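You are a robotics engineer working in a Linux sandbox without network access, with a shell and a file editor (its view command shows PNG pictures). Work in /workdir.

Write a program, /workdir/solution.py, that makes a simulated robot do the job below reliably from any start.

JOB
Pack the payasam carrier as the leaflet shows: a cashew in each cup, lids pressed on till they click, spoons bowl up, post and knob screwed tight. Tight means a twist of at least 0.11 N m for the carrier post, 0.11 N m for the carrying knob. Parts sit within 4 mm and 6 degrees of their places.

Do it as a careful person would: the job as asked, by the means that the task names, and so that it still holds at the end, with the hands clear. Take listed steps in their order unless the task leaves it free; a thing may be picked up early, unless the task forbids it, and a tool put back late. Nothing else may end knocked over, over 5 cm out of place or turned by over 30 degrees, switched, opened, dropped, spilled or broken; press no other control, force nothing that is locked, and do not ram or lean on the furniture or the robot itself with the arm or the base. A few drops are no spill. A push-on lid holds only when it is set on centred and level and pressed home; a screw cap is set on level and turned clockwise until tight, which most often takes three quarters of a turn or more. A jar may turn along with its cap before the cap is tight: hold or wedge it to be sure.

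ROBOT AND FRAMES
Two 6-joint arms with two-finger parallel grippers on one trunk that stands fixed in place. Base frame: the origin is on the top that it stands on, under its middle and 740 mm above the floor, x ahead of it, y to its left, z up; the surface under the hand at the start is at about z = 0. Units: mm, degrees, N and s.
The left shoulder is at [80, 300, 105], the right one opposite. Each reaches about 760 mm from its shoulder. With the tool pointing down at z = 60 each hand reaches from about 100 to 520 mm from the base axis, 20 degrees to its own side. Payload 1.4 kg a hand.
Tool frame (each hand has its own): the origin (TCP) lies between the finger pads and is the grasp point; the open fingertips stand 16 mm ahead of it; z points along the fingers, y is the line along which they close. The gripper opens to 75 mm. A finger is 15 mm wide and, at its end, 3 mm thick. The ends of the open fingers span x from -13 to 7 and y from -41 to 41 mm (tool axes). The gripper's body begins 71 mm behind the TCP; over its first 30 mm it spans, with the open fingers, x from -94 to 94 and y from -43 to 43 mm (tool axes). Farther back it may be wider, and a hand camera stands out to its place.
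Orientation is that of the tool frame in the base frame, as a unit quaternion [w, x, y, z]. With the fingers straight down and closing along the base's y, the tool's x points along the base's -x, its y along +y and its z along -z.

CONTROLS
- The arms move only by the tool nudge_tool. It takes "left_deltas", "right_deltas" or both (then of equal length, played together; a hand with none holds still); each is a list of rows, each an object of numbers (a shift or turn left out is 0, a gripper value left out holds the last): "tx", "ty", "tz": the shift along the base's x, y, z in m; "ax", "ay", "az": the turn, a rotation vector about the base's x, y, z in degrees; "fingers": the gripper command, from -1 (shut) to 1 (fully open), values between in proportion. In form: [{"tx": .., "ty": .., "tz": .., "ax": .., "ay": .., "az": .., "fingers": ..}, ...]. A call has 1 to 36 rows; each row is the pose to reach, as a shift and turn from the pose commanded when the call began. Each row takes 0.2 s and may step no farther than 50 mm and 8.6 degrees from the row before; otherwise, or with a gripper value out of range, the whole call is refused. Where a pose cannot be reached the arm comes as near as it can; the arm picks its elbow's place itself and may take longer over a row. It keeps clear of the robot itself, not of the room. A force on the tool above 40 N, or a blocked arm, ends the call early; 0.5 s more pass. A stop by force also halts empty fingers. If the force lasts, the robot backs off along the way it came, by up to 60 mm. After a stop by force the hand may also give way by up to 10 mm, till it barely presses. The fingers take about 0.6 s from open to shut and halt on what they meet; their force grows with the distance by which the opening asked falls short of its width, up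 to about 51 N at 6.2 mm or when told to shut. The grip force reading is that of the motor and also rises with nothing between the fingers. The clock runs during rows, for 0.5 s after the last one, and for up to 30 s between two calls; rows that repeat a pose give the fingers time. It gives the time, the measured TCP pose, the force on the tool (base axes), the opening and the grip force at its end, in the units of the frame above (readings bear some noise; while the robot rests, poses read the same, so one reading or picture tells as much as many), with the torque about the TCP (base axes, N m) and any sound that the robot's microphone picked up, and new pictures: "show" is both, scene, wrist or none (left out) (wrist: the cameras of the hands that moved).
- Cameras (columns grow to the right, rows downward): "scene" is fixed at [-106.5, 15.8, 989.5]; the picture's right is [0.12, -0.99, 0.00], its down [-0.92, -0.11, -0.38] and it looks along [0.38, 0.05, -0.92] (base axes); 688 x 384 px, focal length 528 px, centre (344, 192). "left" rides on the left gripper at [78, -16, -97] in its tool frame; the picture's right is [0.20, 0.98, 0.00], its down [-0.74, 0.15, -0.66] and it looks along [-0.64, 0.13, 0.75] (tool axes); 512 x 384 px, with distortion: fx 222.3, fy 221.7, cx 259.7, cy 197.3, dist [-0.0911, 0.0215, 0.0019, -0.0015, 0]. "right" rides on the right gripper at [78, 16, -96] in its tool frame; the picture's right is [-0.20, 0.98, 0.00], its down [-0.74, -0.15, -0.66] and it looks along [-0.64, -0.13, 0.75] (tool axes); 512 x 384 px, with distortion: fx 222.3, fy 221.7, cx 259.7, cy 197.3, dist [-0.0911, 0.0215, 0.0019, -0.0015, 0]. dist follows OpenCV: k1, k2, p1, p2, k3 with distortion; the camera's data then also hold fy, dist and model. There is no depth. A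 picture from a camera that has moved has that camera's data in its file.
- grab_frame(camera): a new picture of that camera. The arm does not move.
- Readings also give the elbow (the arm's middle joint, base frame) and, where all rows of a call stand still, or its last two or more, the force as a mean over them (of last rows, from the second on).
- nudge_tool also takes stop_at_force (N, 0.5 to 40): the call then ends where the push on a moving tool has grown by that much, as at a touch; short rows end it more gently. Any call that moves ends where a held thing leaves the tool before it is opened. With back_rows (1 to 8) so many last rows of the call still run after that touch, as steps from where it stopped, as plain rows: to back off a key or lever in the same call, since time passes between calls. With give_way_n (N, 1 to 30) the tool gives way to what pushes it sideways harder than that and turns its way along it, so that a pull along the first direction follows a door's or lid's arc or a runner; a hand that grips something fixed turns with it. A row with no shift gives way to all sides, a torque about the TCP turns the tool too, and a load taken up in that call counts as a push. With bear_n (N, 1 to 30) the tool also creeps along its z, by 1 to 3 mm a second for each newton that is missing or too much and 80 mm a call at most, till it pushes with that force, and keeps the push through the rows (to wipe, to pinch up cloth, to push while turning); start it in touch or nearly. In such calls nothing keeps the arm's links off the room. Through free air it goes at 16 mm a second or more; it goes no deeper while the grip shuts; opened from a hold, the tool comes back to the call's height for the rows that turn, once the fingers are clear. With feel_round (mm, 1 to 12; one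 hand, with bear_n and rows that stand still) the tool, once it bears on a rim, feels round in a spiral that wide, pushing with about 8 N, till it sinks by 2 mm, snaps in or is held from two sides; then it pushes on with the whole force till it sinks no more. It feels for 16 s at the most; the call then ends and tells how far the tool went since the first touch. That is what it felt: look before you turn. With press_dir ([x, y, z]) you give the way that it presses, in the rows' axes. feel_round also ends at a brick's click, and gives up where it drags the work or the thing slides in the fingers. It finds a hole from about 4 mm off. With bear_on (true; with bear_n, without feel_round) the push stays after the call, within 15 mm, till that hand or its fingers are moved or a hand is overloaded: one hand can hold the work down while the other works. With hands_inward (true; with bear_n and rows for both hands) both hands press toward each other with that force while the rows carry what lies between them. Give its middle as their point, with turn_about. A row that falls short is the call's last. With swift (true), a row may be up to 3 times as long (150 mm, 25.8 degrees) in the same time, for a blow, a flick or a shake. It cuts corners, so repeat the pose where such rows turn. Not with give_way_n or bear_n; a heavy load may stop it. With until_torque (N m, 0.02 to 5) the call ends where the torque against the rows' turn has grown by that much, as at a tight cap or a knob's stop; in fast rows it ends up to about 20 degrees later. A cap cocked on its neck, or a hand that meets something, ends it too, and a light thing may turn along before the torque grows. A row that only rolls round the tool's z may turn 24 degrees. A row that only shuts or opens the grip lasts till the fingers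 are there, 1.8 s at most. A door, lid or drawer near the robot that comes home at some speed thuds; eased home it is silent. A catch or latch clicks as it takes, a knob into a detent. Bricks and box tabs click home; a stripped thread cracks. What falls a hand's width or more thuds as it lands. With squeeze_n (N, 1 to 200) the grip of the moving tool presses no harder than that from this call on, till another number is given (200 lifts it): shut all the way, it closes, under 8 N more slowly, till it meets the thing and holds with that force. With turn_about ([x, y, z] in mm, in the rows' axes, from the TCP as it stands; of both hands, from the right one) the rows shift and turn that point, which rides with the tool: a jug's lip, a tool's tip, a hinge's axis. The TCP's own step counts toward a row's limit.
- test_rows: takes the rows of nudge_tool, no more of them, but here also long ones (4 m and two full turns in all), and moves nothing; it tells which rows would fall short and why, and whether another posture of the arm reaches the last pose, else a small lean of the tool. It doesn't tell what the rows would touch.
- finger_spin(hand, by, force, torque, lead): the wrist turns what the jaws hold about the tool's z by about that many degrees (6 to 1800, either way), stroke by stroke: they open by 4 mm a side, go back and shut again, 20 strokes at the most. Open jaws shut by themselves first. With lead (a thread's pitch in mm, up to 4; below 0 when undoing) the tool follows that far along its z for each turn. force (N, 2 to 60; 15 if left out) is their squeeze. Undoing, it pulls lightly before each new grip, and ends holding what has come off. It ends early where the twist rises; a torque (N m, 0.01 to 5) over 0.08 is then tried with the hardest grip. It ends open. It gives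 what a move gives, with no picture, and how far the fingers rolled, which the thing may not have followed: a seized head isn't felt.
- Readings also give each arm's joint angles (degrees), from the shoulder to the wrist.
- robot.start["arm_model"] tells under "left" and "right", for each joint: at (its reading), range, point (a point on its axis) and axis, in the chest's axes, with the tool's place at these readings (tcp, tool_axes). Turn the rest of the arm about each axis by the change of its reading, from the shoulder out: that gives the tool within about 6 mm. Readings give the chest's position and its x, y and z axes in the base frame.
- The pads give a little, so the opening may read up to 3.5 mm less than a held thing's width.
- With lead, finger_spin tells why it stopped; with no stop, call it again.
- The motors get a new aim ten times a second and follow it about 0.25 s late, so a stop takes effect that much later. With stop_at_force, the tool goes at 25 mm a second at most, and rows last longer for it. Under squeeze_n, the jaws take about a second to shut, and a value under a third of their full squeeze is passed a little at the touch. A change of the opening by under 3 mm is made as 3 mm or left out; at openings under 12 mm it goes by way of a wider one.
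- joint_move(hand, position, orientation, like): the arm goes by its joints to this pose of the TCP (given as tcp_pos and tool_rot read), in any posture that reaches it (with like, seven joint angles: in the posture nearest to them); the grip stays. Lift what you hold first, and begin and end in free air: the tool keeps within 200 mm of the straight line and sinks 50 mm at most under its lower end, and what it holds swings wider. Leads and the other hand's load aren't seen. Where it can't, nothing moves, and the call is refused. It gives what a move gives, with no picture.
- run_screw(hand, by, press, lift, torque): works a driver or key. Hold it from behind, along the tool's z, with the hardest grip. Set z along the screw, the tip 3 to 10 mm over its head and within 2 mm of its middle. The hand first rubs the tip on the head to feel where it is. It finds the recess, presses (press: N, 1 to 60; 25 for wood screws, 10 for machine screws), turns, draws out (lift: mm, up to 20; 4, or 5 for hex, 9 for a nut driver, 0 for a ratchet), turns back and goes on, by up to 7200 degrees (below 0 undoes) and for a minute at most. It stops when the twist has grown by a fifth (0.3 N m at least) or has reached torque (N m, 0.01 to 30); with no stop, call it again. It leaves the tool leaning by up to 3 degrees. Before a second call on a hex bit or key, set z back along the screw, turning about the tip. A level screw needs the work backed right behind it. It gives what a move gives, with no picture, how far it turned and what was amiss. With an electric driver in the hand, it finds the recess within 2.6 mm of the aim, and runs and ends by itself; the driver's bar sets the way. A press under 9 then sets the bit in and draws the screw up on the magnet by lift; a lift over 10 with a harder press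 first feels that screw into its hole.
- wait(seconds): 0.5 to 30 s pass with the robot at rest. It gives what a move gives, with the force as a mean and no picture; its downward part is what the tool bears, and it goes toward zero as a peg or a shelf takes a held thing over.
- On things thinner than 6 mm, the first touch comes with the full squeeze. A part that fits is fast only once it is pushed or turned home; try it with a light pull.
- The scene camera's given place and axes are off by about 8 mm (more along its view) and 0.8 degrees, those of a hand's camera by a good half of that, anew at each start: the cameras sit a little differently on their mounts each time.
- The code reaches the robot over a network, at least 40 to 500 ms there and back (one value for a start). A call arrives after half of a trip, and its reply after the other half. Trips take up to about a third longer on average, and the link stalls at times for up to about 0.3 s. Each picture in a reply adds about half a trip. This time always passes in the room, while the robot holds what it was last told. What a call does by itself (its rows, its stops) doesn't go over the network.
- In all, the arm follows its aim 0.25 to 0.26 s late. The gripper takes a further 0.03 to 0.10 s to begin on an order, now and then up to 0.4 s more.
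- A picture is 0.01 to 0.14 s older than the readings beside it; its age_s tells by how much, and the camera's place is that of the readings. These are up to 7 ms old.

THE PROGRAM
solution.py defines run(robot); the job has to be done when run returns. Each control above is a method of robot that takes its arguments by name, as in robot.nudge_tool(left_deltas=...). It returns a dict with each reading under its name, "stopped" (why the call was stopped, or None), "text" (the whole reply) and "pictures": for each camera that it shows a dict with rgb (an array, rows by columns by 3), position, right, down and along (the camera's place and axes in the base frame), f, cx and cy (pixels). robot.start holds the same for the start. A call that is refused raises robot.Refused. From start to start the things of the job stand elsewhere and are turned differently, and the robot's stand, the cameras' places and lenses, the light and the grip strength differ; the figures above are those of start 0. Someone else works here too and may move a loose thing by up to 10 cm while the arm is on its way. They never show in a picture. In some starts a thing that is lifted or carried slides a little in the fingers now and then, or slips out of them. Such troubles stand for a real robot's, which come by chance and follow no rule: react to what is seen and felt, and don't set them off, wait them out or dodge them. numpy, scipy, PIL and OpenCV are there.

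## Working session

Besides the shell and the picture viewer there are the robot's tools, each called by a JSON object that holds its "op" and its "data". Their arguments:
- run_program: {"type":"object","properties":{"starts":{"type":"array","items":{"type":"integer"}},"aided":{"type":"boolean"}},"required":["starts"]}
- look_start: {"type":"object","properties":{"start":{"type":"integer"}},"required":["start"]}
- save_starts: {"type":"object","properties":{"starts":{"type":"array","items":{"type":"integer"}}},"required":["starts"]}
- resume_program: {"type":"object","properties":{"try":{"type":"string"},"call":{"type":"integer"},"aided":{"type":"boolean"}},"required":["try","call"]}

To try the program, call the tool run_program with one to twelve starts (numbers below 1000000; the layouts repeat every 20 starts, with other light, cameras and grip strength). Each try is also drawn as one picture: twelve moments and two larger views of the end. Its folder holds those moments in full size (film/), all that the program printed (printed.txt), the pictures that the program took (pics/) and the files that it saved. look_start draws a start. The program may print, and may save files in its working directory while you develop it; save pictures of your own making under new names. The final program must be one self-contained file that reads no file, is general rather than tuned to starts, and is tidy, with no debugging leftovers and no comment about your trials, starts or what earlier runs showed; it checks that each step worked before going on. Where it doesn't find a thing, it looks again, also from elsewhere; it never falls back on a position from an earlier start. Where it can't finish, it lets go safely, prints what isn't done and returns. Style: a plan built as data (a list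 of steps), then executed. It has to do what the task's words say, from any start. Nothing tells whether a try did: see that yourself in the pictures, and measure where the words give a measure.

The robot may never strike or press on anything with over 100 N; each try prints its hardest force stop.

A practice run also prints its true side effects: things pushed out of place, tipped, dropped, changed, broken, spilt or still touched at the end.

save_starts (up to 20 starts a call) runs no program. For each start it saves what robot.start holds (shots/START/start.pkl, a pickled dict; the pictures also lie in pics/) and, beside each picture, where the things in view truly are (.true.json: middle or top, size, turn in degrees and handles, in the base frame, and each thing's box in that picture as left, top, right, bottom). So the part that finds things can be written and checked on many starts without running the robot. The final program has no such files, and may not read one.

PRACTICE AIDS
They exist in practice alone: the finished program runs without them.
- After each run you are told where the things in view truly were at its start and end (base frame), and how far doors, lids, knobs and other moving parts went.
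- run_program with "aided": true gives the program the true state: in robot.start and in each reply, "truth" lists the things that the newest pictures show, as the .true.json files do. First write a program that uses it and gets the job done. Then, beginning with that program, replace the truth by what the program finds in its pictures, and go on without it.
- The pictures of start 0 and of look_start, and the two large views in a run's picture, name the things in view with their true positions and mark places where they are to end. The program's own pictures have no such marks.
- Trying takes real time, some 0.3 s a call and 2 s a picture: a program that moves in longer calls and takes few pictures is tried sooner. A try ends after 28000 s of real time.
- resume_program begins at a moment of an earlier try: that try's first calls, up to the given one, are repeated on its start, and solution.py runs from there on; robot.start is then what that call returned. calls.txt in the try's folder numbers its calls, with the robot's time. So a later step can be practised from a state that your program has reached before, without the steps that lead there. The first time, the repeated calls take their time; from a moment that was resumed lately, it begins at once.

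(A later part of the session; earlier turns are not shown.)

```bash
cd /workdir; cat src/e_job.py
```

```text
# --------------------------------------------------------------------- job

TILTS = np.arange(-30, 46, 5.)
SWEEP = ((190, -60), (200, 80), (210, 220), (210, 360), (210, 490), (300, 430), (300, 280), (300, 130))
SWEEP_VARIANTS = ((0, 0, 10), (25, 50, -25), (-20, -60, 10), (30, -20, -5))
LOOSE_KINDS = (PLATE, CUP, LID, KNOB, WASHER, POST, SPOON, CASHEW)
NUDGED = resting(5, 0.1, 3)
DITHER = ((0, 0), (0, 0), (1.5, 0), (-1.5, 0), (0, 1.5), (0, -1.5), (3, 0), (-3, 0))
PITCH, TIGHT = 1.25, 0.18
ARMS_APART, FORK, CLAMP, LIGHT = 115, 9, 25, 3
ATTEMPTS = 12


@dataclass
class Seat:
    """Where a part is set: its pose on a parent, and how far above that its foot meets the mouth."""
    parent: Body
    local: np.ndarray
    depth: float = 0
    play: float = 2

    def pose(self):
        return self.parent.pose() @ self.local if self.parent else self.local

    def offset(self, body):
        return apply(inv(self.pose()), body.place())

    def jostle(self):
        """Allows for the hand having pushed the seat aside, if that is a cup with play in its ring."""
        if self.parent and self.parent.kind is CUP:
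            self.parent.belief.loosen(self.parent, resting(0.8))

    def holds(self, body, sunk=0.):
        """Whether a part sits here, this far below where it was set."""
        offset = apply(inv(self.pose()), body.middle()) - body.kind.shape.middle + sunk * UP
        if body.kind is CASHEW:
            return norm(offset[:2]) < 16 and abs(offset[2]) < 9
        local = inv(self.pose()) @ body.pose()
        if body.kind is SPOON:
            return norm(apply(local, BOWL * UP)[:2]) < 6 and abs(offset[2]) < 3
        return norm(offset[:2]) < 3.8 and abs(offset[2]) < 3 and lean(local) < 5.5


@dataclass
class Grasp:
    """A way to move a part: the arm, its tilt, its yaws on the part and at the seat, how far off the part's
    middle it closes, and how much wider than the part it opens."""
    cost: float
    body: Body = None
    arm: Arm = None
    tilt: float = 0
    take: float = 0
    leave: float = 0
    shift: np.ndarray = None
    spare: float = 0

    def opening(self):
        return jaws(self.body.kind, self.take, self.spare)

    def tool(self, height=0.):
        return frame(self.shift + height * UP) @ self.body.pose() @ gripping(self.body.kind, self.take, self.tilt)


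def cheapest(grasps):
    """The best of some grasps that the robot allows."""
    ranked = sorted(grasps, key=lambda grasp: grasp.cost)[:150]
    return next((grasp for grasp in ranked if grasp.arm.allows(grasp.tool(), grasp.opening())), Grasp(np.inf))


def jaws(kind, yaw, spare):
    """How wide the fingers open for a part."""
    if kind is CASHEW:
        return np.hypot(17 * np.cos(yaw * RAD), 25 * np.sin(yaw * RAD)) + spare
    return kind.width + spare + 0 * yaw


def gripping(kind, yaw, tilt):
    """The tool's pose in the frame of a part that it grips, with the fingers' lowest corner on the part."""
    axes, edge = pointing(yaw, tilt), np.interp(tilt, (-23, 0, 15, 45), (-7, 0, 0, 4))
    height = kind.tips + np.maximum((4 - edge) * np.sin(tilt * RAD), -(8 + edge) * np.sin(tilt * RAD))
    return frame(np.multiply.outer(height, UP) - axes @ TIP - axes[..., 0] * np.expand_dims(edge, -1), axes)


def slipping(body):
    """The doubt about a held part that may have slid or swung in the fingers."""
    shift = lever(body.local[:3, 3] - TIP + 5 * UP)
    return shift @ spread(2, 0.3, 3, 1, 6, 2) @ shift.T


def settling(body):
    """The doubt about a part that was let go and may have dropped or tipped a little."""
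    if body.kind is CASHEW:
        return spread(4, 4, 2, 4, 4, 15)
    if body.kind is SPOON:
        shift = lever((DECK - TUBE_TOP) * UP)
        return shift @ spread(1.5, 0.5, 0.2, 2, 4, 3) @ shift.T
    return spread(2, 2, 2.5, 4, 4, 4)


def straying(body):
    """The doubt about a part that is about to be taken and may have been nudged since it was last seen."""
    if body.kind is SPOON:
        return settling(body) + (body.parent is None) * NUDGED
    return resting(5, 0.1, 45) if body.kind is CASHEW else NUDGED


class Job:
    def __init__(self, robot):
        self.room = Room(robot)
        self.arms, self.packed, self.done = self.room.arms, {}, []
        self.tried, self.undo = [], None

    # ---- finding things

    def park(self, arm):
        place = np.array([210, 400 * arm.side, 180])
        if norm(arm.place() - place) > 30:
            self.room.travel(arm, frame(place, pointing(20 * arm.side, 12)), pace=40)

    def call(self, arm):
        """Makes room for this arm."""
        self.park(self.room.other(arm))

    def nearest(self, place):
        return min(self.arms, key=lambda arm: norm(place - arm.chain.points[0]))

    def inspect(self, arm, place, back, height, yaw, tilt=15, doubts=None):
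        """Looks at a place from above, turned by yaw from the arm's own heading."""
        yaw += arm.heading(place)
        return self.room.view(arm, place * [1, 1, 0] + spin(yaw) @ (-back, 0, height), yaw, tilt, doubts)

    def find_carrier(self, arm):
        room = self.room
        middle = room.carrier.place()[1] if room.carrier else 0
        for y, z in ((60, 190), (-60, 190), (160, 190), (0, 210), (-130, 180), (250, 190)):
            shot = room.view(arm, (190, middle + y * arm.side, z), -20 * arm.side, 10)
            if room.sees_carrier(shot) or room.catch_carrier(shot):
                return
        raise Trouble('the carrier was not found')

    def calibrate(self, arm):
        """Has a camera see the carrier from several sides."""
        room, seen = self.room, 0
        self.call(arm)
        self.find_carrier(arm)
        for back, height, yaw, tilt in ((60, 190, 0, 15), (15, 140, 45, 25), (15, 140, -45, 25)) * 3:
            shot = self.inspect(arm, room.carrier.place(), back, height, yaw, tilt)
            seen = seen + 1 if shot.shows(room.carrier) else int(room.catch_carrier(shot))
            if seen == 3:
                return
        raise Trouble(f'the {arm.name} camera cannot follow the carrier')

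    def sweep(self, arm, ahead, aside, tilt):
        """Pictures of this arm's half of the table."""
        self.call(arm)
        return [self.room.view(arm, (x + ahead, (y + aside) * arm.side, 175), -25 * arm.side * (y < 100), tilt)
                for x, y in SWEEP]

    def notice(self, shots):
        """Adds the things that are still missing and that these shots show."""
        room = self.room
        for kind in LOOSE_KINDS:
            missing = kind.count - len(room.all(kind))
            if not missing:
                continue
            cov = spread(4, 3, 0.5, 2, 3, 1) if kind is SPOON else resting(3.5, 0.2, 15 * (kind is CASHEW))
            found = [(score, room.backing(kind, pose, cov, shots), pose)
                     for score, pose in room.search(kind, shots, missing + 3) if score > 0.09]
            for score, support, pose in sorted(found, key=lambda f: -f[0] * f[1] ** 2)[:missing]:
                if support > kind.clear and score * support > 0.04:
                    room.add(kind, pose, cov)
                    say('NOTICED', kind.name, pose[:3, 3].round(), round(score, 2), round(support, 2))
                    if kind is SPOON and all(norm(b.place() - pose[:3, 3]) > 20 for b in room.all(STAND)):
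                        room.add(STAND, frame(pose[:3, 3] - (3, 0, 0)), resting(3))

    def survey(self):
        room, shots = self.room, []
        for arm in self.arms:
            seen = 0
            for yaw, opening in ((25, 75), (25, 50), (10, 62), (40, 75), (0, 55), (30, 65)):
                if seen < 3:
                    room.travel(arm, frame((270, 260 * arm.side, 230), pointing(-yaw * arm.side, 45)), opening, 40)
                    arm.grip(opening)
                    seen += room.see_fingers(arm)
            self.park(arm)
        for arm in self.arms:
            self.calibrate(arm)
            shots += self.sweep(arm, *SWEEP_VARIANTS[0])
        room.find_trays(shots)
        self.notice(shots)
        self.recount_spoons()
        self.hunt(lambda: [k for k in LOOSE_KINDS if k is not CASHEW and len(room.all(k)) < k.count], 2)
        far = np.median([b.place()[0] for b in room.all(SPOON)] or room.carrier.place()[0] + 100)
        room.leaflet = np.array([far + 45, room.carrier.place()[1], 0])

    def recount_spoons(self):
        """Spoons are so thin that their first sighting only tells where to look for them from close by."""
        places = [body.place() for body in self.room.all(SPOON)]
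        self.room.bodies = [body for body in self.room.bodies if body.kind not in (SPOON, STAND)]
        if places:
            self.seek(np.median(places, 0))

    def hunt(self, wanted, rounds):
        """Sweeps the table from other viewpoints for as long as some kinds are wanted."""
        for variant in (SWEEP_VARIANTS[1:] + SWEEP_VARIANTS[:1])[:rounds]:
            for arm in self.arms[::1 if {CUP, CASHEW} & set(wanted()) else -1]:
                if wanted():
                    self.notice(self.sweep(arm, *variant))

    def loose(self, kind):
        return [body for body in self.room.all(kind) if body not in self.packed.values()]

    def in_tube(self, body):
        """Whether this is a spoon on the carrier: steel before steel, which only the fingers can tell to be gone."""
        return body.kind is SPOON and self.room.aboard(body)

    def lose(self, body, pose):
        """Marks a part as one to be sought round this pose."""
        body.attach(None, pose, NUDGED)
        body.misses = 3

    def seek(self, place):
        """Looks round a place from three sides for whatever is missing."""
        arm = self.nearest(place)
        self.call(arm)
        far = norm((place - arm.chain.points[0])[:2]) > 230
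        self.notice([self.inspect(arm, place, 50 if far else -50, 175, yaw, 10 if far else -20) for yaw in (-40, 0, 40)])

    def keep_carrier(self):
        """Finds the carrier again if it is no longer seen where it was."""
        if self.room.carrier.misses > 1:
            arm = self.nearest(self.room.carrier.place())
            self.call(arm)
            self.find_carrier(arm)

    def take_stock(self, kind):
        """Forgets what is no longer seen, and searches until a loose thing of this kind is known."""
        room = self.room
        self.keep_carrier()
        for body in [b for k in LOOSE_KINDS if k is kind or k is not SPOON for b in self.loose(k)]:
            if body.misses > 2 and not self.in_tube(body):
                say('LOST', body.kind.name, body.place().round())
                room.bodies.remove(body)
                self.seek(body.place())
        self.hunt(lambda: [] if self.loose(kind) else [kind], 4)
        if not self.loose(kind):
            raise Missing(f'no {kind.name} was found')

    # ---- choosing grasps

    def elbow_room(self, arm, body, tools, yaws, spare, inside=None):
        """How far the open hand stays from other things at each of these poses, and the shut one from the rims."""
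        opened, shut = (hand_cloud(arm, jaws(body.kind, yaws, wider)) for wider in (spare - 1, min(spare, 0)))
        clear = self.room.clearance(tools, opened, [body, inside])
        return np.minimum(clear, self.room.clearance(tools, shut, self.room.bodies)) if body.kind.low else clear

    def costs(self, arm, body, pose, yaws, rise, spare, inside=None):
        """What it costs to open and shut the hand round a part at this pose, for each yaw and tilt."""
        room = self.room
        yaw, tilt = (grid.ravel() for grid in np.meshgrid(yaws, TILTS, indexing='ij'))
        tools = pose @ gripping(body.kind, yaw, tilt)
        margin = arm.postures(np.array([tools, raised(tools, rise)]))[1].reshape(2, -1).min(0)
        fits = margin > 2
        cost, tools = np.full(len(tools), np.inf), tools[fits]
        if fits.any():
            points = apply(tools, hand_cloud(arm, jaws(body.kind, yaw[fits], spare)))
            clear = self.elbow_room(arm, body, tools, yaw[fits], spare, inside)
            cramped = np.max([keep - norm((points - each.chain.points[0])[..., :2], axis=2).min(1)
                              for each, keep in ((arm, 85), (room.other(arm), 140))], 0)
            aside = wrapped(bearing(tools[:, :3, 1]) - 90 - arm.heading(pose[:3, 3]))
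            cost[fits] = (np.maximum(9 - margin[fits], 0) ** 2 / 8 + np.maximum(8 - clear, 0) ** 2 / 4
                          + np.maximum(cramped / 10, 0) ** 2 + (aside / 60) ** 2
                          + np.where((clear < 0) | (cramped > 42), np.inf, 0))
        return cost.reshape(len(yaws), -1)

    def failures(self, near):
        """The grasps, with their headings, that this step has already tried at a place."""
        return [(grasp, heading) for grasp, place, heading in self.tried if norm(place - near) < 25]

    def grasps(self, body, start, seat):
        """The ways for either arm to move a part from a pose to a seat; those like one that failed cost more."""
        kind, found, around = body.kind, [], np.arange(0, 360, 10.)
        takes = np.array(kind.sides, float) if kind.sides else around
        leaves, headings = takes if kind is SPOON else around, takes + bearing(start[:3, 0])
        gap, away = self.room.nearest_rim(start[:3, 3])
        fits = [(0 * away, kind.spare)]
        if kind.low and gap < kind.width / 2 + 23:
            fits = [(run * away, spare) for run in (0, 3, 6) for spare in {kind.spare, 10}]
        for arm in self.arms:
            leaving = self.costs(arm, body, seat.pose(), leaves, seat.depth + 10, 11,
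                                 seat.parent if kind is CASHEW else None)
            liking = ((TILTS - 12) / 13) ** 2 + 2 * body.misses + sum(
                0.5 + 3 * np.exp(-(wrapped(headings[:, None] - heading) / 30) ** 2 - ((TILTS - grasp.tilt) / 20) ** 2)
                for grasp, heading in self.failures(start[:3, 3]) if grasp.arm is arm)
            for shift, spare in fits:
                along, across, _ = abs(np.transpose(shift @ spin(headings))[..., None])
                cost = self.costs(arm, body, frame(shift) @ start, takes, 42 if kind is SPOON else 15, spare)
                cost += liking + leaving.min(0) + (along / 3) ** 2 + (5 * across / spare) ** 2 + (kind.spare - spare) / 3
                cost += (kind is CASHEW) * np.sin(takes[:, None] * RAD) ** 2 * (1 + along)
                cost += np.where((across < spare / 2 - 1) & (along < (7 if kind is CASHEW else 4)), 0, np.inf)
                found += [Grasp(cost[i, k], body, arm, TILTS[k], takes[i], leaves[leaving[:, k].argmin()], shift, spare)
                          for i, k in np.argwhere(cost < np.inf)]
        return found

    def clear_spot(self, body):
        """The seat on the table, between the arms, that has most room round it."""
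        room = self.room
        spots = np.array([(x, y, 0.) for x in range(150, 261, 20) for y in range(-100, 101, 20)])
        x, y, _, radius = room.obstacles([body]).T
        room_left = (np.hypot(spots[:, :1] - x, spots[:, 1:2] - y) - radius).min(1) - body.kind.shape.radius
< truncated lines 313-535 >
...t go in')

    def set_down(self, grasp, seat):
        """Stands the held part on the table."""
        arm = grasp.arm
        self.room.travel(arm, self.carrying(grasp, seat, 25), pace=25)
        self.watch(arm)
        arm.drive(arm.reaching(self.carrying(grasp, seat, 12)), 8)
        arm.settle(self.carrying(grasp, seat, 9), 2, arm.held.local[:3, 3])
        self.lower(grasp, seat, -2)

    def bring(self, grasp, seat):
        """Puts the held part on a seat and returns a shot of it there."""
        body = grasp.arm.held
        helper = self.insert(grasp, seat) if seat.parent else self.set_down(grasp, seat)
        shot = self.let_go(grasp.arm, seat)
        if self.in_tube(body):
            side = helper and self.room.look(helper, {body: settling(body)})
            shot = side if side and side.shows(body) else self.review(grasp.arm, body, 0)
        return shot

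    def prop(self, grasp, seat):
        """Stands a spoon flat against that wall of its tube which its bowl weighs to, so that it stays upright."""
        arm, body, goal = grasp.arm, grasp.arm.held, seat.pose()
        bowl = apply(body.local, BOWL * UP)

        def foot_first(height):
            pose = self.carrying(grasp, seat, height, (TUBE_PLAY + 2.5, 0))
            return twisted(pose, np.r_[0, 0, 0, -1.7 * goal[:3, 1]], apply(pose, body.local[:3, 3]))

        self.lower(grasp, seat, 18, pace=4)
        arm.drive(arm.reaching(np.array([foot_first(12), foot_first(5)])), 3)
        arm.settle(foot_first(4), 1.2, bowl)
        say('  slid', seat.offset(body).round(1), round(lean(body.pose()), 1), arm.force)
        for height in (0.5, -2.5):
            arm.drive(arm.reaching(foot_first(height)), 3, pressing=True)
        say('  down', seat.offset(body).round(1), (apply(inv(seat.pose()), apply(arm.pose(), bowl))).round(1), arm.force)
        arm.grip(0, squeeze_n=LIGHT)
        say('  eased', (apply(inv(seat.pose()), apply(arm.pose(), bowl))).round(1), arm.force, arm.width)
        for _ in range(10):
            x, y, _ = apply(inv(goal) @ arm.pose(), bowl)
            if x > TUBE_PLAY + 0.8:
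                break
            arm.drive(arm.edging(bowl, goal[:3, :3] @ (min(TUBE_PLAY + 1.7 - x, 1.5), -y / 2, 0)))
        say('  canted', seat.offset(body).round(1), (apply(inv(seat.pose()), apply(arm.pose(), bowl))).round(1), arm.force)
        if seat.offset(body)[2] > 15:
            raise Trouble('the spoon sticks in its tube')

    def let_go(self, arm, seat):
        body, arm.held = arm.held, None
        arm.drive(arm.joints)
        pose = body.pose()
        arm.grip(min(body.kind.width + (16 if body.kind is SPOON else 10), FULL_OPENING))
        seat.jostle()
        place = apply(seat.pose(), (TUBE_PLAY, 0, 0) if body.kind is SPOON else seat.offset(body) / 2)
        body.attach(seat.parent, frame(place, righting(pose[:3, 2]) @ pose[:3, :3]), settling(body) / 4)
        return self.withdraw(arm, body)

    def withdraw(self, arm, body):
        arm.rise(body.kind.shape.height - body.kind.tips + 15)
        return self.room.look(arm, {body: settling(body)})

    def review(self, arm, body, yaw):
        """Looks at a part on the carrier from one side."""
        self.call(arm)
        return self.inspect(arm, body.place(), 25, max(150, body.middle()[2] + 70), yaw, 5, {body: settling(body)})

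    def confirm(self, arm, shot, body, seat, sunk=0.):
        """Raises if a part is seen to be out of its seat, or missed there; in doubt it is looked at from other sides."""
        for yaw in (30, -30, 0, None):
            say('  placed', seat.offset(body).round(1), apply(inv(seat.pose()) @ body.pose(), BOWL * UP)[:2].round(1) if body.kind is SPOON else '', round(lean(body.pose()), 1), shot.fits.get(body) and round(shot.fits[body].support, 2))
            if shot.shows(body) and seat.holds(body, sunk):
                return
            if yaw is not None:
                shot = self.review(arm, body, yaw)
        if body.kind is not CASHEW and (body.misses > 2 or not seat.holds(body, sunk)):
            raise Trouble(f'the {body.kind.name} does not sit right')

    def home(self, body):
        """The seat that a loose part can be put back on, if any."""
        if body.kind not in (SPOON, CASHEW) and not self.room.aboard(body):
            return Seat(None, frame(body.place(), spin(bearing(body.pose()[:3, 0]))))

    def set_aside(self, anywhere):
        """Frees the hand of a part that could not be placed, where it lay or, failing that, on a spare seat."""
        grasp, home = self.undo
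        arm, body, self.undo = grasp.arm, grasp.body, (grasp, None)
        self.call(arm)
        seat = home or (self.clear_spot if anywhere else self.spare_seat)(body)
        yaw = grasp.take if home or seat.parent else arm.heading(seat.pose()[:3, 3])
        self.bring(Grasp(0, body, arm, grasp.tilt, yaw, yaw), seat)

    def move(self, kind, seat):
        """Brings a loose part to a seat, handing it over on the way if that is easier."""
        for _ in range(4):
            self.take_stock(kind)
            cost, grasp, stop = self.route(kind, seat)
            body = grasp.body or self.loose(kind)[0]
            if kind is CASHEW and (cost > 20 or len(self.failures(body.place())) > 1) and self.shove(body):
                continue
            if cost == np.inf:
                raise Trouble(f'no arm can bring a {kind.name} there')
            say('ROUTE', kind.name, body.place().round(), stop.pose()[:3, 3].round(), round(grasp.cost, 1), grasp.arm.name, grasp.tilt, round(wrapped(grasp.take + bearing(body.pose()[:3, 0]))), grasp.leave, grasp.shift.round(), 'direct' if stop is seat else 'relay')
            self.undo = grasp, self.home(body)
            self.take(grasp)
            say('  width', grasp.arm.width)
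            shot = self.bring(grasp, stop)
            if stop is seat:
                self.confirm(grasp.arm, shot, body, seat)
                return body
        raise Trouble(f'the {kind.name} did not get to its seat')

    def recover(self, anywhere=False):
        """After a mishap, sets down what is still held and gets both hands free."""
        for arm in self.arms:
            body = arm.held
            if body:
                arm.grip(0)
            if self.holding(arm):
                arm.rise(15)
                self.set_aside(anywhere)
                continue
            if body:
                arm.held = None
                self.lose(body, frame(body.place() * [1, 1, 0]))
            arm.grip(min(arm.width + 12, FULL_OPENING))
            arm.rise(np.clip(150 - arm.place()[2], 0, 45))

    # ---- fastening

    def best_swing(self, body):
        """The arm, tilt and yaws that give the widest stroke round a part."""
        found = []
        for arm in self.arms:
            yaws = arm.heading(body.place()) + np.arange(100, -101, -5.)
            costs = self.costs(arm, body, frame(body.place()), yaws, 5, body.kind.spare)
            costs -= ((yaws - yaws[20]) / 60)[:, None] ** 2
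            for tilt, cost in zip(TILTS, costs.T):
                blocked = np.r_[-1, np.flatnonzero(cost > 2), len(yaws)]
                k = np.diff(blocked).argmax()
                span = yaws[blocked[k] + 1:blocked[k + 1]][:35]
                found.append((len(span) - abs(tilt - 3) / 5, arm, tilt, span))
        return max(found, key=lambda swing: swing[0])[1:]

    def stroke(self, arm, body, yaws, around):
        """Grips a part and turns it through these yaws; returns how far it got and whether it resisted."""
        room, kind = self.room, body.kind
        arm.drive(arm.reaching(around(np.linspace(self.yaw(arm, yaws), yaws[0], len(yaws)))), 12)
        room.look(arm)
        arm.settle(around(yaws[0]), 1.6, TIP)
        self.shut(arm, body)
        turns = (yaws[1:] - yaws[0])[:, None] * [0, 0, PITCH / 360, 0, 0, 1]
        path = arm.reaching(np.array([twisted(arm.pose(), twist, body.place()) for twist in turns]))
        limit = dict(bear_n=6, press_dir=[0, 0, -1], until_torque=TIGHT) if yaws[1] < yaws[0] else {}
        resisted = 'torque' in (arm.drive(path, **limit)['stopped'] or '')
        turned = yaws[0] - self.yaw(arm, yaws)
        arm.grip(kind.width + 14)
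        body.local[2, 3] -= turned / 360 * PITCH
        room.belief.loosen(body, spread(0.1, 0.1, 0.4, 0.1, 0.1, 0))
        room.belief.loosen(room.carrier, resting(0.6, 0, 0.5))
        room.look(arm, {room.carrier: resting(3, 0.1, 15)})
        return turned, resisted

    def yaw(self, arm, near):
        return wrapped(bearing(arm.pose()[:3, 1]) - 90 - np.mean(near)) + np.mean(near)

    def screw(self, body, seat, sink):
        """Turns a part clockwise, stroke by stroke, until it is down and resists."""
        room, kind = self.room, body.kind
        arm, tilt, yaws = self.best_swing(body)
        say('SWING', arm.name, tilt, round(yaws[0]), round(yaws[-1]))

        def around(yaw):
            return frame(body.place()) @ gripping(kind, yaw, tilt + 0 * yaw)

        self.call(arm)
        room.travel(arm, raised(around(yaws[0]), kind.shape.height - kind.tips + 15), kind.width + 16)
        if not room.sees_carrier(room.look(arm, {room.carrier: NUDGED})):
            room.carrier.misses += 2
            raise Trouble('the carrier is not where it was')
        arm.drive(arm.reaching(raised(around(yaws[0]), np.array([20, 10, 2]))), 8)
        total, stops = 0, 0
        while stops < 2 and total < sink / PITCH * 360 + 900:
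            turned, resisted = self.stroke(arm, body, yaws, around)
            total, stops = total + max(turned, 20), stops + 1 if resisted else 0
            say('  stroke', round(turned), resisted, seat.offset(body).round(2), round(lean(body.pose()), 1), arm.torque, room.carrier.place().round(1), round(bearing(room.carrier.pose()[:3, 0]), 1))
        if seat.offset(body)[2] > 2.5 - sink:
            for _ in range(int(min(total, 900) / np.ptp(yaws)) + 1):
                self.stroke(arm, body, yaws[::-1], around)
            self.withdraw(arm, body)
            raise Misfit(f'the {kind.name} does not run down its thread')
        self.confirm(arm, self.withdraw(arm, body), body, seat, sink)

    def press(self, body, seat, sink):
        """Presses a lid home with the shut fingertips, harder and harder until it clicks."""
        room, arm = self.room, self.nearest(body.place())
        top = apply(body.pose(), (0, 0, body.kind.shape.height))
        axes = np.array([pointing(arm.heading(top) + yaw, tilt)
                         for tilt in TILTS[TILTS >= 0] for yaw in (0, 20, -20, 40, -40)])
        poses = frame(top - axes @ TIP, axes)
        clear = room.clearance(poses, hand_cloud(arm, 0), [body, seat.parent])
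        pose = poses[np.argmax((arm.postures(raised(poses, 15))[1] > 6) & (clear > 8))]

        def aim(height):
            return frame(apply(body.pose(), (body.kind.shape.height + height) * UP) - top) @ pose

        self.call(arm)
        room.travel(arm, aim(25), 30)
        if not room.sees_carrier(room.look(arm, {room.carrier: NUDGED})):
            room.carrier.misses += 2
            raise Trouble('the carrier is not where it was')
        arm.drive(arm.reaching(aim(6)), 8, 0)
        arm.grip(0, squeeze_n=25)
        arm.settle(aim(3), 1.2, TIP)
        for force in (12, 18, 24, 30, 30):
            arm.command([arm.joints + arm.lag] * 12, bear_n=force, press_dir=[0, 0, -1])
            say('  press', force, (apply(arm.pose(), TIP) - top).round(1), arm.force)
            if arm.clicked:
                break
        arm.rise(25)
        arm.grip(FULL_OPENING)
        if not arm.clicked:
            room.look(arm, {body: settling(body)})
            raise Misfit('the lid does not click')
        body.attach(seat.parent, raised(seat.pose(), -sink), spread(*[0.3] * 6))

    # ---- steps

    def seat(self, step):
        parent = self.packed[step.on] if step.on else self.room.carrier
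        return Seat(parent, frame(step.at), step.depth, step.play)

    def do(self, step):
        seat = self.seat(step)
        if step not in self.packed:
            self.packed[step] = self.move(step.kind, seat)
        if step.fasten:
            self.keep_carrier()
            step.fasten(self, self.packed[step], seat, step.sink)
        self.done.append(step)

    def attempt(self, step):
        """Does a step, beginning it anew after each mishap; returns whether it got done."""
        self.tried = []
        for mishaps in range(ATTEMPTS):
            try:
                if mishaps:
                    self.recover()
                self.do(step)
                return True
            except (Trouble, self.room.robot.Refused) as trouble:
                say('TROUBLE', trouble)
                print(f'{step.text}: {trouble}')
                if isinstance(trouble, Missing):
                    break
                if isinstance(trouble, Misfit):
                    self.packed.pop(step, None)
        return False

    def leave(self):
        """Lets go safely and takes both hands away."""
        for tidy, how in ((self.recover, False), (self.recover, True), *((self.park, arm) for arm in self.arms)):
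            try:
                tidy(how)
            except (Trouble, self.room.robot.Refused) as trouble:
                print(trouble)


@dataclass(frozen=True)
class Step:
    """One part to pack: where it is set, on the carrier or on an earlier step's part, and what then fastens it."""
    text: str
    kind: Kind
    at: tuple
    depth: float
    play: float = 0.6
    on: 'Step' = None
    fasten: object = None
    sink: float = 0


THE_POST = Step('post screwed on the stud', POST, (0, 0, DECK + 5.4), 5.6, fasten=Job.screw, sink=4.8)
THE_CUPS = [Step(f'cup {n} in its ring', CUP, (*ring, DECK + 1), RING_TOP - DECK - 1, 1.0)
            for n, ring in enumerate(RINGS, 1)]
PLAN = [
    THE_POST,
    *THE_CUPS,
    *(Step(f'cashew in cup {n}', CASHEW, (0, 0, 44), 0, 2.5, cup) for n, cup in enumerate(THE_CUPS, 1)),
    *(Step(f'lid pressed on cup {n}', LID, (0, 0, 46.8), 7.8, 0.7, cup, Job.press, 1.2)
      for n, cup in enumerate(THE_CUPS, 1)),
    Step('keeper plate on the post', PLATE, (0, 0, 60.2), 31.8, on=THE_POST),
    Step('washer on the post', WASHER, (0, 0, 71.8), 20.2, on=THE_POST),
    Step('knob screwed on the post', KNOB, (0, 0, 86.8), 5.4, on=THE_POST, fasten=Job.screw, sink=6.6),
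    *(Step(f'spoon in tube {n}', SPOON, (*tube, DECK + 0.5), TUBE_TOP - DECK, 0.8) for n, tube in enumerate(TUBES, 1)),
]


def run(robot):
    job = Job(robot)
    try:
        job.survey()
        for step in PLAN:
            if not job.attempt(step):
                break
    except (Trouble, robot.Refused) as trouble:
        print(trouble)
    job.leave()
    missing = [step.text for step in PLAN if step not in job.done]
    print('Not done: ' + '; '.join(missing) if missing else 'The carrier is packed.')
```

```bash
cd /workdir; sed -n 310,538p src/e_job.py
```

```text
        spots = np.array([(x, y, 0.) for x in range(150, 261, 20) for y in range(-100, 101, 20)])
        x, y, _, radius = room.obstacles([body]).T
        room_left = (np.hypot(spots[:, :1] - x, spots[:, 1:2] - y) - radius).min(1) - body.kind.shape.radius
        spot = spots[np.argmax(np.minimum(room_left, 40) - 0.05 * norm(spots - (200, 0, 0), axis=1))]
        return Seat(None, frame(spot + room.floor(spot) * UP))

    def spare_seat(self, body):
        """Where a part can be left for a while: a spoon in a free tube, anything else on the table."""
        if body.kind is not SPOON:
            return self.clear_spot(body)
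        seats = [self.seat(step) for step in PLAN if step.kind is SPOON and step not in self.packed]
        return min(seats, key=lambda seat: seat.pose()[1, 3])

    def route(self, kind, seat):
        """How to move a loose part, and where to: its seat, or a stop where it is taken anew."""
        bodies = self.loose(kind)
        bodies = [body for body in bodies if self.room.aboard(body)] or bodies
        direct = cheapest(grasp for body in bodies for grasp in self.grasps(body, body.pose(), seat))
        routes = [(direct.cost, direct, seat)]
        for body in bodies if direct.cost > 7 else ():
            stop = self.spare_seat(body)
            if norm(stop.offset(body)) > 15:
                first = cheapest(self.grasps(body, body.pose(), stop))
                onward = min((grasp.cost for grasp in self.grasps(body, stop.pose(), seat)), default=np.inf)
                routes.append((first.cost + onward + 5, first, stop))
        return min(routes, key=lambda route: route[0])

    # ---- taking and leaving

    def take(self, grasp):
        room, arm, body, kind, aim = self.room, grasp.arm, grasp.body, grasp.body.kind, grasp.tool
        above = kind.shape.height - kind.tips
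        close = min(above, 25) + 6

        def check():
            before = bearing(body.pose()[:3, 0])
            shot = room.look(arm, {body: straying(body)})
            if not (shot.shows(body) or self.in_tube(body) and room.sees_carrier(shot)):
                body.misses += 3
                raise Trouble(f'the {kind.name} is not where it was')
            if not kind.sides:
                grasp.take += before - bearing(body.pose()[:3, 0])

        self.call(arm)
        for each in self.arms:
            each.clicked = False
        self.tried.append((grasp, body.place(), grasp.take + bearing(body.pose()[:3, 0])))
        room.travel(arm, aim(above + 25), max(grasp.opening(), 0 if kind is CASHEW else 45))
        check()
        if self.elbow_room(arm, body, aim(), grasp.take, grasp.spare)[0] < -2:
            raise Trouble(f'there is no room for the fingers at the {kind.name}')
        arm.drive(arm.reaching(aim(close)), 12, grasp.opening())
        arm.settle(aim(close), 1.5, TIP)
        check()
        last = 0 if not kind.low else 4 if self.elbow_room(arm, body, aim(), grasp.take, grasp.spare)[0] > 5 else close
        if last < close:
            arm.drive(arm.reaching(aim(last + 2)), 8)
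            arm.settle(aim(last), 1.2, TIP)
            room.look(arm)
        arm.settle(aim(last), 0.7 if last == close else 1.1, TIP)
        if last:
            arm.descend(aim())
        self.pinch(arm, body)
        arm.drive(arm.reaching(raised(arm.pose(), np.array([14, 28, 42] if kind is SPOON else [15]))), 8)
        self.watch(arm)

    def shove(self, body):
        """Pushes a hemmed-in cashew along the rim, with the fingers as a fork; returns whether there was a way."""
        room, arm, start, found = self.room, self.nearest(body.place()), body.pose(), []
        for way in np.outer((1, -1), np.cross(UP, room.nearest_rim(body.place())[1])):
            yaws = bearing(way) - bearing(start[:3, 0]) + np.add.outer((0, 180), (-10, 0, 10)).ravel()
            cost = sum(self.costs(arm, body, frame(run * way) @ start, yaws, 15, -FORK) for run in (-22, 15, 50))
            found += [Grasp(cost[i, k] + (TILTS[k] / 13) ** 2, body, arm, TILTS[k], yaws[i], 0, -22 * way, -FORK)
                      for i, k in np.argwhere(cost < np.inf) if way @ unit(body.place() - arm.chain.points[0]) > -0.3]
        grasp = cheapest(found)
        if grasp.cost == np.inf:
            return False
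        say('SHOVE', body.place().round(), round(grasp.cost, 1), grasp.tilt, round(wrapped(grasp.take + bearing(body.pose()[:3, 0]))), grasp.shift.round())
        self.call(arm)
        room.travel(arm, grasp.tool(30), grasp.opening())
        room.look(arm)
        arm.settle(grasp.tool(14), 1.2, TIP)
        arm.drive(arm.reaching(frame(np.outer(np.linspace(0, -3.3, 6), grasp.shift)) @ grasp.tool(0.5)), 5)
        arm.rise(45)
        self.lose(body, frame(-3 * grasp.shift) @ start)
        return True

    def shut(self, arm, body):
        kind = body.kind
        arm.grip(0, squeeze_n=kind.squeeze)
        arm.grip(0)
        if not kind.width - kind.give < arm.width < kind.width + kind.give / 3:
            self.room.belief.loosen(body, resting(2, 0.1, 5))
            if kind is CASHEW or kind is SPOON and arm.width < 1:
                self.lose(body, body.pose())
            raise Trouble(f'the fingers closed to {arm.width} mm on the {kind.name}')

    def pinch(self, arm, body):
        """Shuts the fingers on a part, which they centre between their pads."""
        kind = body.kind
        self.shut(arm, body)
        local = inv(arm.pose()) @ body.pose()
        pinch = apply(local, (kind.tips + 5) * UP)
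        local = twisted(local, np.array([0, -pinch[1], 0, 0, 0, 0]), pinch)
        axis = local[:3, 2]
        local = twisted(local, np.r_[0, 0, 0, np.cross(axis, unit(axis * [1, 0, 1])) / RAD], pinch * [1, 0, 1])
        shift = lever(local[:3, 3] - pinch)
        cov = shift @ spread(0.8, 0.3, 0.8, 0.6, 1.5, 1) @ shift.T
        if kind is CASHEW:
            cov += spread(1, 1, 1, 6, 6, 6)
        body.attach(arm, arm.pose() @ local, cov)
        arm.held = body

    def clamp(self, arm):
        """Squeezes a soft part so that it cannot swing; it is then too far out of shape to be followed in pictures."""
        arm.grip(0, squeeze_n=CLAMP)
        arm.held.squashed = True
        say('  clamped', arm.width)

    def holding(self, arm):
        return arm.held and arm.width > arm.held.kind.width - arm.held.kind.give - 2

    def watch(self, arm, helper=None, doubts=None):
        """Checks that the part is still in the fingers and how it sits there, from two sides if there is a helper."""
        room, body = self.room, arm.held
        if not self.holding(arm):
            raise Trouble(f'the {body.kind.name} slipped out of the fingers')
        room.belief.loosen(body, slipping(body) * (0.15 if helper else 0.01))
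        shot = room.look(arm, {} if helper and body.kind is SPOON else {body: slipping(body), **(doubts or {})})
        return room.look(helper, {body: slipping(body)}) if helper else shot

    def bring_helper(self, grasp, seat):
        """Sets the idle hand where its camera sees the seat from the side; None if there is no such place."""
        room, arm, helper = self.room, grasp.arm, self.room.other(grasp.arm)
        target, heading = seat.pose()[:3, 3], helper.heading(seat.pose()[:3, 3])
        work = np.array([self.carrying(grasp, seat, height) for height in np.linspace(0, seat.depth + 70, 4)])
        busy, cloud = np.vstack(arm.chain.bones(arm.reaching(work))), hand_cloud(helper, FULL_OPENING)
        poses = np.array([frame(target * [1, 1, 0] + spin(heading + yaw) @ (-back, 0, 0) + height * UP,
                                pointing(heading + yaw, tilt))
                          for back in (95, 115, 135, 160, 190) for height in (125, 150)
                          for tilt in (45, 35, 25, 15, 0) for yaw in (0, 20, -20, 40, -40)])
        joints, margin = helper.postures(poses)
        fits = (margin > 5) & (norm((poses[:, :3, 3] - helper.chain.points[0])[:, :2], axis=1) > 110)
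        for pose, bones in zip(poses[fits], helper.chain.bones(joints[fits])):
            if cdist(bones, busy).min() < ARMS_APART or room.clearance(pose, cloud)[0] < 18:
                continue
            path = room.course(helper, pose, FULL_OPENING)
            passed = np.vstack(np.linspace([helper.joints, *path[:-1]], path, 6))
            if cdist(np.vstack(helper.chain.bones(passed)), busy).min() > ARMS_APART - 15:
                helper.drive(path, 35, FULL_OPENING)
                say('  helper', np.flatnonzero((poses == pose).all((1, 2))), round(cdist(bones, busy).min()))
                return helper

    def carrying(self, grasp, seat, height, aside=(0, 0)):
        """The tool's pose that has the held part upright, this far above its seat, and the fingers off the table."""
        body, goal = grasp.arm.held, seat.pose()
        axes = spin(bearing(goal[:3, 0])) @ pointing(grasp.leave, grasp.tilt)
        place = apply(goal, spin(grasp.leave) @ (*aside, height))
        if body.kind is not CASHEW:
            axes = righting(axes @ body.local[:3, 2], 20 if seat.parent else 6) @ axes
        pose = frame(place - axes @ body.local[:3, 3], axes)
        return raised(pose, max(self.room.floor(place) + height - apply(pose, TIP)[2], 0))

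    def lower(self, grasp, seat, height, aside=(0, 0), pace=3):
        grasp.arm.drive(grasp.arm.reaching(self.carrying(grasp, seat, height, aside)), pace, pressing=True)
        seat.jostle()

    def stir(self, grasp, seat, height):
        """Circles under light pressure, to let the part find its mouth."""
        ways = [(r * c, r * s) for r, c, s in zip((1.5, 2, 2, 2, 2, 2, 2, 0), *arc(0, 420, 8))]
        grasp.arm.drive(grasp.arm.reaching(np.array([self.carrying(grasp, seat, height, way) for way in ways])),
                        1.5, pressing=True)

    def hover(self, grasp, seat):
        """Carries the held part to above its seat, and makes sure that the carrier is still there."""
        room, arm = self.room, grasp.arm
        for _ in range(3):
            height = max(seat.depth + 18, TUBE_TOP + 12 - seat.pose()[2, 3])
            room.travel(arm, self.carrying(grasp, seat, height), pace=25)
            if room.sees_carrier(self.watch(arm, doubts={room.carrier: NUDGED})):
                return
            say('  CARRIER?')
            self.find_carrier(arm)
        raise Trouble('the carrier cannot be made out')

    def insert(self, grasp, seat):
        """Lines the held part up over its seat and lets it down, until it goes in; returns the helper, if any."""
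        arm, mouth = grasp.arm, seat.depth
        body = arm.held
        self.hover(grasp, seat)
        helper = self.bring_helper(grasp, seat) if seat.play < 2 else None
        self.watch(arm, helper)
        if body.kind is WASHER:
            self.clamp(arm)
        start = body.local
        for aside in DITHER:
            slid = between(start, body.local)
            if body.kind not in (SPOON, CASHEW) and (abs(slid[4]) > 20 or slid[2] < -7):
                raise Trouble(f'the {body.kind.name} has shifted in the fingers')
            arm.drive(arm.reaching(self.carrying(grasp, seat, mouth + 8, aside)), 8)
            if arm.hindered:
                helper = self.call(arm)
            arm.settle(self.carrying(grasp, seat, mouth + 4, aside), 1.8, body.local[:3, 3])
            self.watch(arm, helper)
            arm.settle(self.carrying(grasp, seat, mouth + 3, aside), seat.play, body.local[:3, 3])
            probe = max(mouth - 8, -3) if body.kind is not CASHEW else 0
            self.lower(grasp, seat, probe, aside)
            say('  first', seat.offset(body).round(1), round(lean(body.pose()), 1), arm.force)
            if mouth and seat.offset(body)[2] > max(mouth - 3, 3) and body.kind is not SPOON:
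                self.stir(grasp, seat, probe)
                say('  stirred', seat.offset(body).round(1), round(lean(body.pose()), 1), arm.force)
            self.watch(arm, helper)
            say('  seen', seat.offset(body).round(1), round(lean(body.pose()), 1))
            if body.kind is SPOON:
                if seat.offset(body)[2] < mouth - 3.5 and norm(seat.offset(body)[:2]) < 7:
                    self.prop(grasp, seat)
                    return helper
                continue
            for push in (3, 6):
                if 1.2 < seat.offset(body)[2] < mouth - 2.5 and lean(body.pose()) < 10:
                    self.lower(grasp, seat, -push, pace=4)
                    self.watch(arm, helper)
                    say('  second', seat.offset(body).round(1), round(lean(body.pose()), 1), arm.force)
            if seat.holds(body):
                return helper
        raise Trouble(f'the {body.kind.name} does not go in')

    def set_down(self, grasp, seat):
        """Stands the held part on the table."""
```

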